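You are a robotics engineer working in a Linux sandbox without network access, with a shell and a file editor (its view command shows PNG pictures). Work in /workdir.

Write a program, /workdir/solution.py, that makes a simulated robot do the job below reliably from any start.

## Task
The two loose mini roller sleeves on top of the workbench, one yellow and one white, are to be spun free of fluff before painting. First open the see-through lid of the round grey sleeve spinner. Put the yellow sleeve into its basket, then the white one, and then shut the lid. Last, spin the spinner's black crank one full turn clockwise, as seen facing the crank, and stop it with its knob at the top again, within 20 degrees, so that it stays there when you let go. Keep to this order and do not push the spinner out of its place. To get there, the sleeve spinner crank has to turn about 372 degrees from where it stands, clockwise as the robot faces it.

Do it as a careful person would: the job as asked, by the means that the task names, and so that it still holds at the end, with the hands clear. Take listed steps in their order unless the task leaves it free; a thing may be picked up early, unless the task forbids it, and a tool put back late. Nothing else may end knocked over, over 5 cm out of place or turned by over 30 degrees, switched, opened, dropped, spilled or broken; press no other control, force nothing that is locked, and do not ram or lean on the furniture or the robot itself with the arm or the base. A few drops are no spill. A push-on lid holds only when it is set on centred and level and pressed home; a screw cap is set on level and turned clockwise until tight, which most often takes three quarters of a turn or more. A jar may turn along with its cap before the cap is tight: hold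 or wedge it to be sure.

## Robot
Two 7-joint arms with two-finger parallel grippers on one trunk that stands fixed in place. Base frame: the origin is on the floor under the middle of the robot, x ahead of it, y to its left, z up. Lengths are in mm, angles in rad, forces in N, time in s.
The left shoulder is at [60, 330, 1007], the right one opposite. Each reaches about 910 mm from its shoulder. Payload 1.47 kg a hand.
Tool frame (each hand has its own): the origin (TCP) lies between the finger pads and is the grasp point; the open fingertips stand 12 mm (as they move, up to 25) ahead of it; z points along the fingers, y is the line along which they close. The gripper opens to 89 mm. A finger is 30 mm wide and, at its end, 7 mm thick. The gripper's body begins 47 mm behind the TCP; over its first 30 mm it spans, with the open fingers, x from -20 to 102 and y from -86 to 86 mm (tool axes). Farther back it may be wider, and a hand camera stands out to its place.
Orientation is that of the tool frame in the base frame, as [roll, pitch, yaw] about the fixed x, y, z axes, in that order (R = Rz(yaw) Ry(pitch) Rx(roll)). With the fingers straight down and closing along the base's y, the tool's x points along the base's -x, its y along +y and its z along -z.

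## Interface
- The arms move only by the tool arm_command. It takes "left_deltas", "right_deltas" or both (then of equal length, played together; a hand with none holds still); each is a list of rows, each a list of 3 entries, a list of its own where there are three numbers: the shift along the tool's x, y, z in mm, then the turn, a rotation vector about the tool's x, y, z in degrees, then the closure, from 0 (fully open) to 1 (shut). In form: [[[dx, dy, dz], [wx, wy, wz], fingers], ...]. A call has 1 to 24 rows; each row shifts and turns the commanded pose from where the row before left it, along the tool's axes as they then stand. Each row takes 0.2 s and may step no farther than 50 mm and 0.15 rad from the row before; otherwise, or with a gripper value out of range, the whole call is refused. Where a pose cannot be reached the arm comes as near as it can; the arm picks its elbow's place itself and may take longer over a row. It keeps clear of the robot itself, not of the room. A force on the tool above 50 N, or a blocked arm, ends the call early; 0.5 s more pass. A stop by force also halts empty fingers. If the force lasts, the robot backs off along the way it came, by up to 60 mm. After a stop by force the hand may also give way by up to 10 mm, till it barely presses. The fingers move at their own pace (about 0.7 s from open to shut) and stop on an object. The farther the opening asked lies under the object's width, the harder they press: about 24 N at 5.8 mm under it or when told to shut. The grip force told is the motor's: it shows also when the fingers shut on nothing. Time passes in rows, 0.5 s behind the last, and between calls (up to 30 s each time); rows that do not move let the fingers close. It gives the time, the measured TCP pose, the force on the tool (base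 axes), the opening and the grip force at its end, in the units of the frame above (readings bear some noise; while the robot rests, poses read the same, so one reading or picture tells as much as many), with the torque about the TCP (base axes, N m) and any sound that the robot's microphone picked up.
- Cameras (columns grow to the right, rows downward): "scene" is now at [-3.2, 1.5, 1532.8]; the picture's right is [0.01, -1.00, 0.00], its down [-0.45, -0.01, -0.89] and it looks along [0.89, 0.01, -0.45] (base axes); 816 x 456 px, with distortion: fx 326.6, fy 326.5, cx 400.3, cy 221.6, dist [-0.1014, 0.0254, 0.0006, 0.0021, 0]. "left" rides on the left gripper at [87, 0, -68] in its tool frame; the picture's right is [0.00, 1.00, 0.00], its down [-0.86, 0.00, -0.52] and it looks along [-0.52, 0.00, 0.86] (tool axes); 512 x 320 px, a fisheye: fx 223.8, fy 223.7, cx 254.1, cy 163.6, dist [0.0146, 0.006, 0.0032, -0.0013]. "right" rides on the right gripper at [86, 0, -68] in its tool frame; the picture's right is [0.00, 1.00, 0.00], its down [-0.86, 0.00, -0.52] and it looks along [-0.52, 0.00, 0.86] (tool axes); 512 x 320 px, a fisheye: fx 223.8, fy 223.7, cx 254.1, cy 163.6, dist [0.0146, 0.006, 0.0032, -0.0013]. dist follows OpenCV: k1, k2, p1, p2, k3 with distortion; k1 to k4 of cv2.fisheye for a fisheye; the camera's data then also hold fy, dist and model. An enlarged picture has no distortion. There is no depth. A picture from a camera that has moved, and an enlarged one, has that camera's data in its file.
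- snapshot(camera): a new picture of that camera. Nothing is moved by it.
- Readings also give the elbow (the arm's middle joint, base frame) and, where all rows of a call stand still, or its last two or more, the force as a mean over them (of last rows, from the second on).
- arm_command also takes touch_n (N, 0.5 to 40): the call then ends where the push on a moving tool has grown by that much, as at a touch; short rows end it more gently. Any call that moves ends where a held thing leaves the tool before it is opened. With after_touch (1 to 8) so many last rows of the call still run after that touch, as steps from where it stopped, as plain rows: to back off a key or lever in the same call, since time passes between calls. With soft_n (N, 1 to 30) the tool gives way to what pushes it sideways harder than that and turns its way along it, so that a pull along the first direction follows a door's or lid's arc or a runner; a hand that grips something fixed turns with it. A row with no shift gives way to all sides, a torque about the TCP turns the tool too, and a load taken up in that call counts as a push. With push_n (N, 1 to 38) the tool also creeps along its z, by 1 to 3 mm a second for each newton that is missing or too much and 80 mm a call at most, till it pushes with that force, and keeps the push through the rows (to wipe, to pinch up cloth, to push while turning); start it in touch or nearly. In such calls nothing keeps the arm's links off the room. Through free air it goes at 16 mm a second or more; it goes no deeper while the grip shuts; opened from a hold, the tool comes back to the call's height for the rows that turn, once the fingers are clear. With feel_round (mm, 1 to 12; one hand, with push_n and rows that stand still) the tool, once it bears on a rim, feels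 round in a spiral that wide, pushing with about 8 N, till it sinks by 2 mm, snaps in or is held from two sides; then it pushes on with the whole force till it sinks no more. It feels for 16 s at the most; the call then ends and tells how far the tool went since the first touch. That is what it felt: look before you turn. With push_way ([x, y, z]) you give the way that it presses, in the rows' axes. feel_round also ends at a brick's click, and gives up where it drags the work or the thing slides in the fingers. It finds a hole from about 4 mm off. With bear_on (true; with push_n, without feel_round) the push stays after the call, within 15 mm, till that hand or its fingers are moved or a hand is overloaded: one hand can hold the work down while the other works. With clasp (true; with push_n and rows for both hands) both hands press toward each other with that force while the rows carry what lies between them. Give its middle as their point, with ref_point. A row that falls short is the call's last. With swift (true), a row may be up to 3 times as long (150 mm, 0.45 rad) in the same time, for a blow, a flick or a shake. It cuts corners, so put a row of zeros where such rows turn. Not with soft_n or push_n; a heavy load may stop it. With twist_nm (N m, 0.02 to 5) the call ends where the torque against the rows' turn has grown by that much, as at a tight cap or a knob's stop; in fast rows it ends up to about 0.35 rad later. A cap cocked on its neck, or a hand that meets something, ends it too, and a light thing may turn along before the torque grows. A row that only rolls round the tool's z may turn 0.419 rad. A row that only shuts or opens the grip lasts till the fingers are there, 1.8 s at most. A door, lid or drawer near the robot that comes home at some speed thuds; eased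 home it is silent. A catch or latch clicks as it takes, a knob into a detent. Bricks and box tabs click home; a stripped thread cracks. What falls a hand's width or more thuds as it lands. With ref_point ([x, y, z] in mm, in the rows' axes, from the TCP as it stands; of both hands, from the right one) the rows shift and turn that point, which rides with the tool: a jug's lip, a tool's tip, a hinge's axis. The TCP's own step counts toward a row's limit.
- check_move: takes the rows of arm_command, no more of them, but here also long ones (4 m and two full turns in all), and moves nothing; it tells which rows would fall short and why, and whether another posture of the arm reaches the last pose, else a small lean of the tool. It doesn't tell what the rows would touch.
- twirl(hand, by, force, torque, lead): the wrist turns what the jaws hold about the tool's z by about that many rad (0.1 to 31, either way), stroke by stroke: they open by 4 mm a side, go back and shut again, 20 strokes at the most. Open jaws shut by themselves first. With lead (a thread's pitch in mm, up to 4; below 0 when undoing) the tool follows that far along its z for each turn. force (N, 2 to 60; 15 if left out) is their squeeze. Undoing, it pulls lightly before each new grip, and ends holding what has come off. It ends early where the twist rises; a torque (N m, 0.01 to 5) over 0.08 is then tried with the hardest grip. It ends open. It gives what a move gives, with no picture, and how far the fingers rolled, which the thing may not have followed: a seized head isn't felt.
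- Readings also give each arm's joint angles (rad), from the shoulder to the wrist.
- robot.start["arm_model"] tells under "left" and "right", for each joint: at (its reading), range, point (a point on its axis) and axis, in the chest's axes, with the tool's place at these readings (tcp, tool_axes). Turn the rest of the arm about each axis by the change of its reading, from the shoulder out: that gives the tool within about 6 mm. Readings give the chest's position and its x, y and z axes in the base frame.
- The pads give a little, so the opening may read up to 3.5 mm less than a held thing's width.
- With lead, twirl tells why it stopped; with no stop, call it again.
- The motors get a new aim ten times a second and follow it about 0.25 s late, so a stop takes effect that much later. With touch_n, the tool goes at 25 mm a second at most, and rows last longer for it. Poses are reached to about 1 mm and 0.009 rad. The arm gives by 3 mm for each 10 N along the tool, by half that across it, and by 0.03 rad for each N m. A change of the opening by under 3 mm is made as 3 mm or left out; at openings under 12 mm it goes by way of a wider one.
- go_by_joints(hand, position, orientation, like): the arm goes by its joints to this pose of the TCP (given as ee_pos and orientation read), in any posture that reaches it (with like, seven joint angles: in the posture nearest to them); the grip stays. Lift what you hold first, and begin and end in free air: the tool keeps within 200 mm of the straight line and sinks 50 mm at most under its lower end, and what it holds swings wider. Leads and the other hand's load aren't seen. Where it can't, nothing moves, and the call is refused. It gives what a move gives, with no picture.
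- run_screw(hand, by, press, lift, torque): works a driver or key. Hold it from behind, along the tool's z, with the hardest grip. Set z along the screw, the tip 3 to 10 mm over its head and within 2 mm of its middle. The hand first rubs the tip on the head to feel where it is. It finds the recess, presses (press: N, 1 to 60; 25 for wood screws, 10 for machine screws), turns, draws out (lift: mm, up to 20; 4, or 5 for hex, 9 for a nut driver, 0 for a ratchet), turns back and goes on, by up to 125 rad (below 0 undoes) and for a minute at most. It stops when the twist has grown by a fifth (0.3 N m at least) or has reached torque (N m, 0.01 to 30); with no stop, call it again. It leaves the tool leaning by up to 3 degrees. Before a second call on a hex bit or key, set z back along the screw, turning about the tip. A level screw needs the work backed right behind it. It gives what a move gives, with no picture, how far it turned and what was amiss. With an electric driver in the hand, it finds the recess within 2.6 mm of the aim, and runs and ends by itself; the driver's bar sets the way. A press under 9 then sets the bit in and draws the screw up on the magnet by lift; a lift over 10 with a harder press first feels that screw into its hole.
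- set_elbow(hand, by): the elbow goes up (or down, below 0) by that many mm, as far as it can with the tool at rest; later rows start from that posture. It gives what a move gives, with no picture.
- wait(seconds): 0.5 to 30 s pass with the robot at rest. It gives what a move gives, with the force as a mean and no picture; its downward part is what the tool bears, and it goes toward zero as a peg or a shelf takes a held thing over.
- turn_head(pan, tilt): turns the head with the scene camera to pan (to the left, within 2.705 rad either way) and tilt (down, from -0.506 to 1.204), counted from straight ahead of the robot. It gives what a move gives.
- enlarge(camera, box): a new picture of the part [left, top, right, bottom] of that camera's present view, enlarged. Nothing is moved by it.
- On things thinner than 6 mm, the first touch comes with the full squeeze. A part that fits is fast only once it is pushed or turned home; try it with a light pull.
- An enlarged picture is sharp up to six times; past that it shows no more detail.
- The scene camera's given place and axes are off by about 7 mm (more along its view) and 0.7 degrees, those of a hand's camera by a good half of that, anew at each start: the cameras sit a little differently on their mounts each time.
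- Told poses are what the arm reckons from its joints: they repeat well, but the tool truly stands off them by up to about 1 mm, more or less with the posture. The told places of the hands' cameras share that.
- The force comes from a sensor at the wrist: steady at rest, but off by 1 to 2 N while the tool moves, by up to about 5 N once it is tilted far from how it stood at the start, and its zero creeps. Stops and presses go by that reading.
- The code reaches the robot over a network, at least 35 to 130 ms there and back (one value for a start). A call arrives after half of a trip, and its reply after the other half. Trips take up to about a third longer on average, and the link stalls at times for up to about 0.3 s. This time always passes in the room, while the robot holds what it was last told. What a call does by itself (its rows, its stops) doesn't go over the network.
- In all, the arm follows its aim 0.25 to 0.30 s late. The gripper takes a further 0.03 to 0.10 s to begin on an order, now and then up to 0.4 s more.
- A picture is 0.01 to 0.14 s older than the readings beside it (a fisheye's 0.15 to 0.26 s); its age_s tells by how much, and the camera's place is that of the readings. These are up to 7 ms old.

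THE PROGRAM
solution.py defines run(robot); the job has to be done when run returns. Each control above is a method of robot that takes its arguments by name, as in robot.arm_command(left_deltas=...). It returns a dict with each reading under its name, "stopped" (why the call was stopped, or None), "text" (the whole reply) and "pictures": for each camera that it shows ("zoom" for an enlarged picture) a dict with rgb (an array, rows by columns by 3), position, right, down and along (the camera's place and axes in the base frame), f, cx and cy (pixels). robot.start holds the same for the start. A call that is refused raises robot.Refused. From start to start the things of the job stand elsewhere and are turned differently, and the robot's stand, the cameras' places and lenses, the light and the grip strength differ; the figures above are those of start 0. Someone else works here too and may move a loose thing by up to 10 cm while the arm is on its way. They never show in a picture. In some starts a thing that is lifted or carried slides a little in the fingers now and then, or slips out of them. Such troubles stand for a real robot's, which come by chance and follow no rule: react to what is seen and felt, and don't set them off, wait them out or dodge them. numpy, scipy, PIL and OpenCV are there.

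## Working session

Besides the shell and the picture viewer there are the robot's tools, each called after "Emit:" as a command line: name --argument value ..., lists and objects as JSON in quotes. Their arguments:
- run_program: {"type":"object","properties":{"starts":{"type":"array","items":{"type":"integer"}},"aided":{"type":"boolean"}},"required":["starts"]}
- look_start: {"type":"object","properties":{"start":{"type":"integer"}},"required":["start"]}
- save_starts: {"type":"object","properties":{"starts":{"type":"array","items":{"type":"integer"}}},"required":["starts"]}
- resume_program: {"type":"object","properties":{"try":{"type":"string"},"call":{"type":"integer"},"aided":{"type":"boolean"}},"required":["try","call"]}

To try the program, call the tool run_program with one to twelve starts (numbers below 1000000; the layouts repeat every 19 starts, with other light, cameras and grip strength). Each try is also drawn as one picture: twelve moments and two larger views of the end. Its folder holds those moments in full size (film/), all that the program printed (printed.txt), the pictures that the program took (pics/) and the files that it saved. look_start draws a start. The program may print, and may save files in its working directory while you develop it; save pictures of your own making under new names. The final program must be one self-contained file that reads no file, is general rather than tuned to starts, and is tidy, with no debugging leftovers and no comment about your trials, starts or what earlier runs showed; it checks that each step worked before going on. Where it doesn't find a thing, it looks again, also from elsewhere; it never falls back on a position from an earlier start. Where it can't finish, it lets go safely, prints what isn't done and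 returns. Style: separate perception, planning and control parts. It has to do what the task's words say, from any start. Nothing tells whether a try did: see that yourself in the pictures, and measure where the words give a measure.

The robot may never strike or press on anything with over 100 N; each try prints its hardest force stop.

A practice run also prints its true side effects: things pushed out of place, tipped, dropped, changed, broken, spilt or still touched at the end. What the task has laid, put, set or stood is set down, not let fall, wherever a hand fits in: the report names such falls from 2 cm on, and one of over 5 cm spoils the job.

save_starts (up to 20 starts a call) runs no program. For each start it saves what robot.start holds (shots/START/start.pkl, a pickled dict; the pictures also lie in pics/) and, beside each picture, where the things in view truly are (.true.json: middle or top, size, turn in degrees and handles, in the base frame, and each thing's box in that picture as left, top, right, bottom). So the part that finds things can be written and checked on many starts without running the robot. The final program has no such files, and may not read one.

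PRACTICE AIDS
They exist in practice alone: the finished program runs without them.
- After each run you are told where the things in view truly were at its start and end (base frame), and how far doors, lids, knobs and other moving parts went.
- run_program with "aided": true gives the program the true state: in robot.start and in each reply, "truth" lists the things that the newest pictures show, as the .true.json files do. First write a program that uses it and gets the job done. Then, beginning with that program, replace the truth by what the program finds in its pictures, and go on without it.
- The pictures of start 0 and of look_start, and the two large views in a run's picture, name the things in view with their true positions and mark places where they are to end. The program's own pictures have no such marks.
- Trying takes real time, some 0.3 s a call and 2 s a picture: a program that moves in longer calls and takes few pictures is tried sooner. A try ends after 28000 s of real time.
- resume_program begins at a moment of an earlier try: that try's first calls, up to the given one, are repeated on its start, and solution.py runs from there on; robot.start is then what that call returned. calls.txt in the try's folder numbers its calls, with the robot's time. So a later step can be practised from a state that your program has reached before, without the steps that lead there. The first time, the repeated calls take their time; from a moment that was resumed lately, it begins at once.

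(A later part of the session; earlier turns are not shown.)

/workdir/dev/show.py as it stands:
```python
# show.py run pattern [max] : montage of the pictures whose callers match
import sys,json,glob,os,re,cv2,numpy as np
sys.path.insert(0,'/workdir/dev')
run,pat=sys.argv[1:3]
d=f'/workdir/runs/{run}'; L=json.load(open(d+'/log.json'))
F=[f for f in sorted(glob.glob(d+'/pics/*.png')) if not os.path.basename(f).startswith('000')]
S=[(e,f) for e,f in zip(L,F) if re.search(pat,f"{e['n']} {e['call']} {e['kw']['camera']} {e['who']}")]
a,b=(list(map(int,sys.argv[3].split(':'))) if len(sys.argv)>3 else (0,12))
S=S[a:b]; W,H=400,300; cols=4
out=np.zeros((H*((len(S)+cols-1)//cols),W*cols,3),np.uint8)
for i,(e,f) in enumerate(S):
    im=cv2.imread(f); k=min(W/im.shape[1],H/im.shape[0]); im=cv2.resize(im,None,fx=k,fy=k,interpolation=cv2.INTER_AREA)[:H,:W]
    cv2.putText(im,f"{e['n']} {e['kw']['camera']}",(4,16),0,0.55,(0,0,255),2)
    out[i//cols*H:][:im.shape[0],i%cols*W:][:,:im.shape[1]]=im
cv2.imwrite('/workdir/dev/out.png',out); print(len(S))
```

```bash
cd /workdir && grep -nE "^(2[1-5][0-9]) |FIT|= |PLAN|ARRIVED" runs/026_start12/log.txt | awk -F: '$1>295 && $1<365' | cut -d: -f2- | cut -c1-170 | grep -v "wait \|go_by_joints"; echo; grep -E "FIT (left|right) yellow" runs/026_start4/log.txt | grep -E "yellow \[ ?(6[0-9][0-9]|7[0-3][0-9])" | cut -c1-100 | head -40;  python3 dev/show.py 026_start4 'enlarge.*enlarge<sleeve_on_bench' 0:12
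```

```text
PLAN left 1.75 (75, array([-0., -0., -1.]), 70.0, array([723.82,  98.26, 898.42]), array([-0.87, -0.49, -0.  ])) [ 0.38  0.6   0.13  1.16 -0.31  1.26 -2.07] [ 0.35  0.69 
ARRIVED dq=0.01 balls=1
   FIT left white [726.51 100.73 898.42] [-0.88 -0.48  0.  ] 1.53
  = sleeve_ahead ['white'] Sleeve(centre=array([726.51, 100.73, 898.42]), axis=array([-0.88, -0.48,  0.  ]))
210 t=283.7 cpu=36 arm_command follow<follow<pick<g<pick<put_in l p=[692.5, 82.5, 959.1] F=[0.1, 0.0, 0.3] w=69.6 q=[ 0.35  0.63  0.14  1.24 -0.33  1.14 -2.07]
212 t=None cpu=36 snapshot look<sleeve_ahead<g<pick<g<pick lid96.0 sl[653, -110, 1030]t23 sl[723, 98, 897]t90 crank168.0 sp[640, -145, 994]y-180.0
213 t=None cpu=36 enlarge enlarge<sleeve_ahead<g<pick<g<pick lid96.0 sl[653, -110, 1030]t23 sl[723, 98, 897]t90 crank168.0 sp[640, -145, 994]y-180.0
   FIT left white [726.45 100.7  898.42] [-0.87 -0.49  0.  ] 1.37
  = sleeve_ahead ['white'] Sleeve(centre=array([726.45, 100.7 , 898.42]), axis=array([-0.87, -0.49,  0.  ]))
214 t=287.7 cpu=36 arm_command follow<follow<pick<g<pick<put_in l p=[703.8, 88.1, 915.5] F=[0.1, 0.1, -0.1] w=69.6 q=[ 0.33  0.7   0.13  1.25 -0.34  1.07 -2.06]
216 t=None cpu=36 snapshot look<sleeve_ahead<g<pick<g<pick lid96.0 sl[653, -110, 1030]t23 sl[723, 98, 897]t90 crank168.0 sp[640, -145, 994]y-180.0
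217 t=None cpu=36 enlarge enlarge<sleeve_ahead<g<pick<g<pick lid96.0 sl[653, -110, 1030]t23 sl[723, 98, 897]t90 crank168.0 sp[640, -145, 994]y-180.0
   FIT left white [726.95 101.29 898.42] [-0.87 -0.49  0.  ] 1.59
  = sleeve_ahead ['white'] Sleeve(centre=array([726.95, 101.29, 898.42]), axis=array([-0.87, -0.49,  0.  ]))
218 t=290.0 cpu=36 arm_command follow<follow<pick<g<pick<put_in l p=[703.5, 88.0, 915.6] F=[0.1, 0.0, 0.2] w=69.6 q=[ 0.34  0.69  0.13  1.26 -0.34  1.06 -2.05]
219 t=291.5 cpu=36 arm_command follow<follow<grip<holds<pick<g l p=[703.6, 87.6, 916.7] F=[0.3, -0.6, 2.2] w=19.6 q=[ 0.34  0.69  0.13  1.26 -0.34  1.06 -2.05]
220 t=293.1 cpu=36 arm_command follow<follow<pick<g<pick<put_in l p=[695.4, 102.1, 974.9] F=[0.2, 0.2, 0.1] w=19.2 q=[ 0.32  0.61  0.14  1.22 -0.32  1.18 -2.09]
221 t=294.2 cpu=36 arm_command follow<follow<grip<holds<pick<g l p=[695.1, 102.4, 974.7] F=[0.1, 0.0, -0.1] w=19.2 q=[ 0.32  0.61  0.14  1.22 -0.32  1.18 -2.09]
  = pick ['white'] left
PLAN left 0.59 (array([500., 131., 880.]), array([-64.,   0.,   0.]), 0) [-0.1  -0.29  0.11  2.55  1.67  1.08 -2.22] [-0.16 -0.17  0.04  2.64  1.67  1.17 -2.44]
222 t=297.6 cpu=38 arm_command follow<follow<glide<move<go_to_start<gts l p=[694.7, 165.4, 1098.3] F=[0.2, -0.2, -0.2] w=19.2 q=[ 0.24  0.56  0.14  0.95 -0.28  1.47 -2.26
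226 t=304.1 cpu=38 arm_command follow<follow<glide<move<go_to_start<gts l p=[493.0, 145.9, 1035.9] F=[0.5, 0.2, -0.3] w=19.2 q=[-0.09 -0.29  0.1   2.55  1.67  1.08 -2.22]
227 t=304.9 cpu=38 arm_command follow<follow<go_to_start<gts<stand<g l p=[493.0, 147.0, 1036.7] F=[0.6, 0.2, -0.2] w=19.2 q=[-0.09 -0.29  0.1   2.55  1.67  1.08 -2.22]
ARRIVED dq=0.01 balls=1
228 t=306.0 cpu=38 arm_command follow<follow<grip<holds<stand<g l p=[493.0, 146.9, 1036.6] F=[0.6, 0.3, -0.3] w=19.2 q=[-0.09 -0.29  0.1   2.55  1.67  1.08 -2.22]
230 t=None cpu=38 snapshot look<spinner_in_place<g<stand<g<put_in lid96.0 sl[653, -110, 1030]t23 sl[501, 129, 1014]t180 crank168.0 sp[640, -145, 994]y-180.0
  = spinner_in_place [] True
231 t=310.2 cpu=38 arm_command follow<follow<stand<g<put_in<g l p=[492.0, 145.6, 984.6] F=[0.7, 0.1, -0.2] w=19.2 q=[-0.09 -0.17  0.1   2.58  1.74  1.09 -2.38]
232 t=314.6 cpu=38 arm_command follow<follow<stand<g<put_in<g l p=[492.3, 145.9, 952.7] F=[0.7, 0.4, 0.5] w=19.2 q=[-0.09 -0.09  0.1   2.59  1.8   1.09 -2.5 ] STOPPED sto
233 t=315.7 cpu=38 arm_command follow<follow<grip<holds<stand<g l p=[492.3, 145.9, 952.7] F=[0.9, 0.3, 0.2] w=19.2 q=[-0.09 -0.09  0.1   2.59  1.8   1.09 -2.5 ]
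234 t=317.2 cpu=38 arm_command follow<follow<grip<release<stand<g l p=[492.3, 145.9, 952.7] F=[0.7, 0.4, 0.0] w=47.2 q=[-0.09 -0.09  0.1   2.59  1.8   1.09 -2.5 ]
235 t=319.7 cpu=38 arm_command follow<follow<stand<g<put_in<g l p=[441.6, 250.3, 983.8] F=[0.7, 0.3, -0.1] w=47.2 q=[-0.27 -0.28 -0.12  2.69  1.42  1.31 -2.38]
  = stand [] True
  = put_in ['white'] False
236 t=321.5 cpu=39 arm_command follow<follow<glide<move<overlook<put_in l p=[441.8, 250.1, 1103.3] F=[0.6, 0.3, -0.2] w=47.2 q=[-0.27 -0.53 -0.11  2.57  1.32  1.35 -2.01]
241 t=None cpu=39 snapshot look<find_spinner<g<track_spinner<g<overlook 
  = find_spinner [] Spinner(origin=array([ 639.23, -148.71,  882.32]), yaw=np.float64(-0.0025068729722370364), crank=np.float64(-0.2091890280969878), lid=np.float64(1.679
242 t=None cpu=40 enlarge enlarge<track_spinner<g<overlook<put_in<g 
  = track_spinner [] Spinner(origin=array([ 639.88, -149.16,  880.42]), yaw=np.float64(-0.000755128974054141), crank=np.float64(-0.21528506769001263), lid=np.float64(1.67
243 t=None cpu=40 enlarge enlarge<best_sleeve<standing_sleeve<g<note_standing_sleeves<overlook 
   FIT scene white [498.84 127.76 930.42] [0. 0. 1.] 1.55
  = standing_sleeve ['white'] Sleeve(centre=array([498.84, 127.76, 930.42]), axis=array([0., 0., 1.]))
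PLAN left 0.25 None [ 0.49 -0.65  0.4   2.32 -0.62  1.07  1.32] 

   FIT right yellow [621.48 152.2  897.33] [-0.16  0.99  0.  ] 1.18
   FIT left yellow [644.9  154.95 897.33] [-0.15  0.99  0.  ] 1.04
   FIT left yellow [648.72 125.93 897.33] [0.99 0.12 0.  ] 0.29
   FIT left yellow [641.92 192.06 929.33] [0. 0. 1.] 0.3
   FIT left yellow [664.15 162.2  897.33] [-0.24  0.97  0.  ] 0.83
   FIT left yellow [668.27 119.35 897.33] [ 1.   -0.03  0.  ] 0.36
   FIT left yellow [647.3  179.25 929.33] [0. 0. 1.] 0.6
   FIT left yellow [656.95 136.7  929.33] [0. 0. 1.] 0.65
   FIT left yellow [662.66 158.47 897.33] [-0.15  0.99  0.  ] 1.01
   FIT left yellow [672.57 121.46 897.33] [-0.74  0.67  0.  ] 0.23
   FIT left yellow [654.15 189.95 929.33] [0. 0. 1.] 0.31
   FIT left yellow [643.52 138.99 929.33] [0. 0. 1.] 0.37
   FIT left yellow [678.08 160.04 897.33] [-0.15  0.99  0.  ] 0.79
   FIT left yellow [671.82 199.46 897.33] [-0.42  0.91  0.  ] 0.42
   FIT left yellow [679.87 191.03 929.33] [0. 0. 1.] 0.39
   FIT left yellow [696.16 132.18 929.33] [0. 0. 1.] 0.72
   FIT left yellow [678.   164.88 897.33] [-0.12  0.99  0.  ] 0.75
   FIT left yellow [669.   186.   929.33] [0. 0. 1.] 0.67
   FIT left yellow [679.73 129.26 929.33] [0. 0. 1.] 0.62
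   FIT left yellow [677.95 161.65 897.33] [-0.15  0.99  0.  ] 0.84
   FIT left yellow [648.92 107.51 897.33] [0.89 0.45 0.  ] 0.5
   FIT left yellow [673.62 193.96 929.33] [0. 0. 1.] 0.39
   FIT left yellow [649.91 141.6  929.33] [0. 0. 1.] 0.17
   FIT left yellow [678.41 166.56 897.33] [-0.16  0.99  0.  ] 0.75
   FIT left yellow [708.41 125.84 897.33] [-0.96  0.3   0.  ] 0.38
   FIT left yellow [684.58 197.53 929.33] [0. 0. 1.] 0.55
   FIT left yellow [682.14 139.82 929.33] [0. 0. 1.] 0.54
   FIT left yellow [679.34 157.26 897.33] [-0.15  0.99  0.  ] 1.01
   FIT left yellow [698.24 216.34 897.33] [0.73 0.68 0.  ] 0.24
   FIT left yellow [643.69 154.2  929.33] [0. 0. 1.] 0.06
   FIT left yellow [611.42 106.92 929.33] [0. 0. 1.] 0.31
   FIT right yellow [678.96 162.39 897.33] [-0.15  0.99  0.  ] 0.99
   FIT right yellow [683.72 126.02 897.33] [0.79 0.61 0.  ] 0.32
   FIT right yellow [674.11 195.31 929.33] [0. 0. 1.] 0.33
   FIT right yellow [666.71 131.1  929.33] [0. 0. 1.] 0.17
   FIT right yellow [679.78 162.42 897.33] [-0.15  0.99  0.  ] 0.95
   FIT right yellow [696.48 111.83 897.33] [ 1.   -0.06  0.  ] 0.18
   FIT right yellow [664.97 194.38 929.33] [0. 0. 1.] 0.33
   FIT right yellow [666.39 136.09 929.33] [0. 0. 1.] 0.12
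   FIT right yellow [677.8  162.55 897.33] [-0.17  0.99  0.  ] 1.14
12
```

View /workdir/dev/out.png

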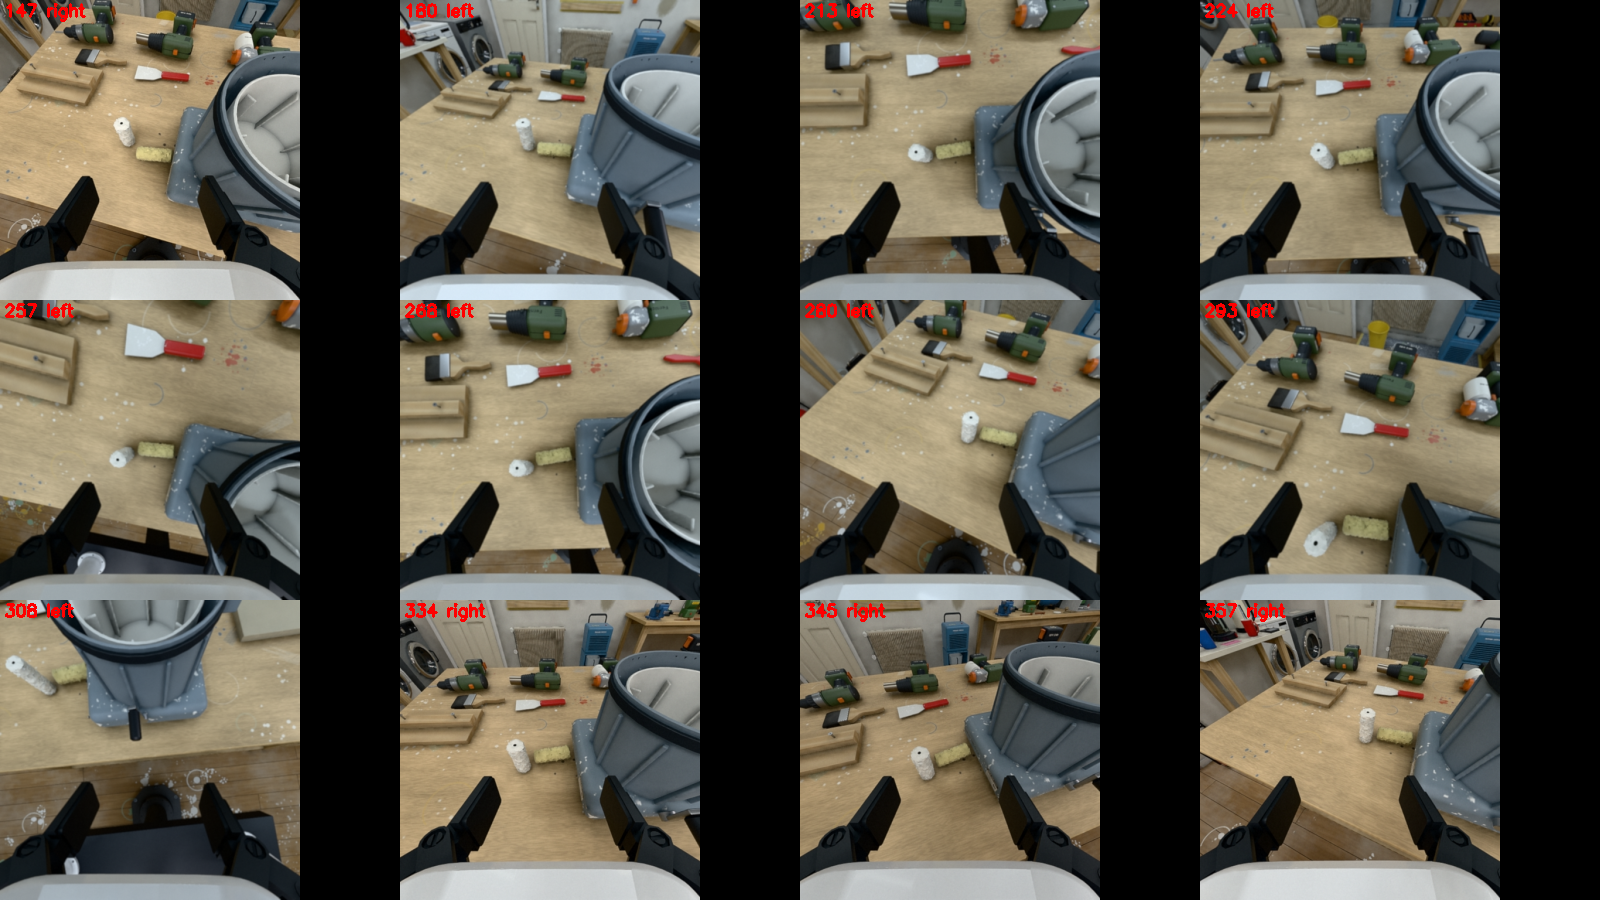

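```bash
cd /workdir; wc -l src/*.py; cat src/00_common.py; cat dev/build.sh
```

```text
  164 src/00_common.py
  606 src/20_see.py
  633 src/30_plan.py
  108 src/40_control.py
  343 src/50_job.py
 1854 total
"""Loads two roller sleeves into a hand-cranked spinner, shuts it and turns its crank once.

Parts: shapes of the things, perception, planning, control, and the job that ties them together.
Lengths are in mm and angles in rad; places are in the robot's base frame unless said otherwise.
"""
from collections import namedtuple
from contextlib import suppress
from dataclasses import dataclass, replace
from functools import cached_property, partial
from itertools import product
from math import ceil, cos, pi, radians, sin

import cv2
import numpy as np
from scipy.ndimage import map_coordinates
from scipy.spatial import ConvexHull
from scipy.spatial.transform import Rotation

SIDES = ("left", "right")
COLOURS = ("yellow", "white")
X, Y, Z = np.eye(3)


class Trouble(Exception):
    """A step did not work."""


def other_side(side):
    return SIDES[1 - SIDES.index(side)]


def unit(v):
    v = np.asarray(v, float)
    return v / np.maximum(np.linalg.norm(v, axis=-1, keepdims=True), 1e-9)


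def turn(axis, angle):
    return Rotation.from_rotvec(np.asarray(axis, float) * angle).as_matrix()


def turn_between(a, b):
    """The rotation vector, in the axes a, that takes them to the axes b."""
    return Rotation.from_matrix(a.T @ b).as_rotvec()


def axes_from(z, x):
    """Axes with the given z and with their x as near to the given one as can be."""
    z = unit(z)
    x = unit(x - z * (z @ x))
    return np.column_stack([x, np.cross(z, x), z])


def level(heading):
    """Horizontal unit vectors of the given headings."""
    heading = np.asarray(heading, float)
    return np.stack([np.cos(heading), np.sin(heading), 0 * heading], -1)


def heading_of(v):
    return float(np.arctan2(v[1], v[0]))


def wrap(angle):
    return (angle + pi) % (2 * pi) - pi


def slab_distance(*excesses):
    """Distance to a body, from how far a point lies beyond each of its pairs of faces."""
    return np.sqrt(sum(np.maximum(e, 0) ** 2 for e in excesses)) + np.minimum(np.maximum.reduce(excesses), 0)


def box_distance(points, low, high):
    return slab_distance(*np.moveaxis(np.maximum(low - points, points - high), -1, 0))


def rod_distance(points, centre, axis, radius, half):
    offset = points - centre
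    along = offset @ axis
    across = np.sqrt(np.maximum(np.einsum("...k,...k", offset, offset) - along ** 2, 0))
    return slab_distance(across - radius, np.abs(along) - half)


# ======================================================================================================
# Shapes of the things
# ======================================================================================================
# The spinner's own frame lies on the bench under the basket's axis. Seen facing the crank, its x points
# away and its y to the left. The crank's angle counts clockwise from the top.

USUAL_BENCH_HEIGHT = 880.0
BASE_LOW, BASE_HIGH, BASE_ROUNDING = np.array([-130.0, -139.7, 6.7]), np.array([130.0, 150.0, 75.4]), 21.0
DRUM_RADIUS, DRUM_INSIDE, DRUM_TOP = 117.0, 112.0, 228.0
BAND_RADIUS, BAND_LOW, BAND_HIGH = 123.6, 207.8, 220.1
BASKET_RADIUS, BASKET_INSIDE, BASKET_TOP, BASKET_FLOOR = 94.8, 90.0, 207.4, 97.0
RIB_INSIDE, RIB_TOP = 68.0, 190.0
HINGE = np.array([0.0, -130.0, 235.0])
HINGE_LOW, HINGE_HIGH = np.array([-39.4, -139.6, 191.0]), np.array([39.4, -120.0, 227.3])
LID_RADIUS, LID_TOP, LID_OPEN = 121.0, 236.0, radians(97)
TAB_LOW, TAB_HIGH = np.array([-24.0, 110.0, 229.3]), np.array([24.0, 154.5, 240.7])
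CRANK_AXIS, CRANK_RADIUS, CRANK_FRONT = np.array([0.0, 20.0, 75.3]), 54.8, -146.0
KNOB_ROOT, KNOB_END, KNOB_RADIUS, KNOB_BEVEL = -145.0, -200.0, 10.8, 3.0
SLEEVE_RADIUS, SLEEVE_HALF, HOLE_RADIUS = 18.0, 50.0, 3.3

FULL_OPENING = 88.8
FINGER_HALF_WIDTH, FINGER_THICKNESS = 15.0, 7.0
CAMERA_PLACE, CAMERA_PITCH = np.array([87.0, 0.0, -68.0]), radians(31.2)


def fingertip_reach(opening):
    """How far the fingertips stand ahead of the TCP at an opening."""
    return np.interp(opening, [20, 36, 50, 60, 70, 80, 89], [24.5, 24.0, 22.5, 20.5, 18.2, 15.2, 12.0])


def knob_place(crank, x):
    """The point of the knob's axis at the given x, in the spinner's frame."""
    return CRANK_AXIS + np.array([x, -CRANK_RADIUS * sin(crank), CRANK_RADIUS * cos(crank)])


def swing_with_lid(points, lid):
    """Points of the shut lid, in the spinner's frame, once it has opened by an angle."""
    return (points - HINGE) @ turn(X, lid).T + HINGE


@dataclass(frozen=True)
class Spinner:
    origin: np.ndarray
    yaw: float
    crank: float = 0.0
    lid: float = 0.0

    @property
    def axes(self):
        return turn(Z, self.yaw)

    @property
    def bench(self):
        return self.origin[2]

    def to_base(self, points):
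        return np.asarray(points, float) @ self.axes.T + self.origin

    def to_own(self, points):
        return (points - self.origin) @ self.axes


@dataclass(frozen=True)
class Sleeve:
    centre: np.ndarray
    axis: np.ndarray

    @property
    def upright(self):
        return abs(self.axis[2]) > 0.9

    def out_of(self, origin, axes):
        """From the frame with this origin and these axes to the base frame."""
        return Sleeve(origin + axes @ self.centre, axes @ self.axis)

    def into(self, origin, axes):
        return Sleeve((self.centre - origin) @ axes, self.axis @ axes)


Waypoint = namedtuple("Waypoint", "place axes opening")


#!/bin/bash
# build.sh stub|dev|final
cd /workdir
join() { for f in "$@"; do cat $f; printf '\n\n'; done; }
case $1 in
 stub) join src/00_common.py dev/stub.py src/30_plan.py src/40_control.py src/50_job.py dev/hooks.py > solution.py;;
 dev) join src/*.py dev/hooks.py > solution.py;;
 final) join src/*.py | python3 -c "import sys; sys.stdout.write(sys.stdin.read().rstrip()+'\n')" > solution.py;;
esac
python3 -c "import ast; ast.parse(open('solution.py').read())" && wc -l solution.py
```

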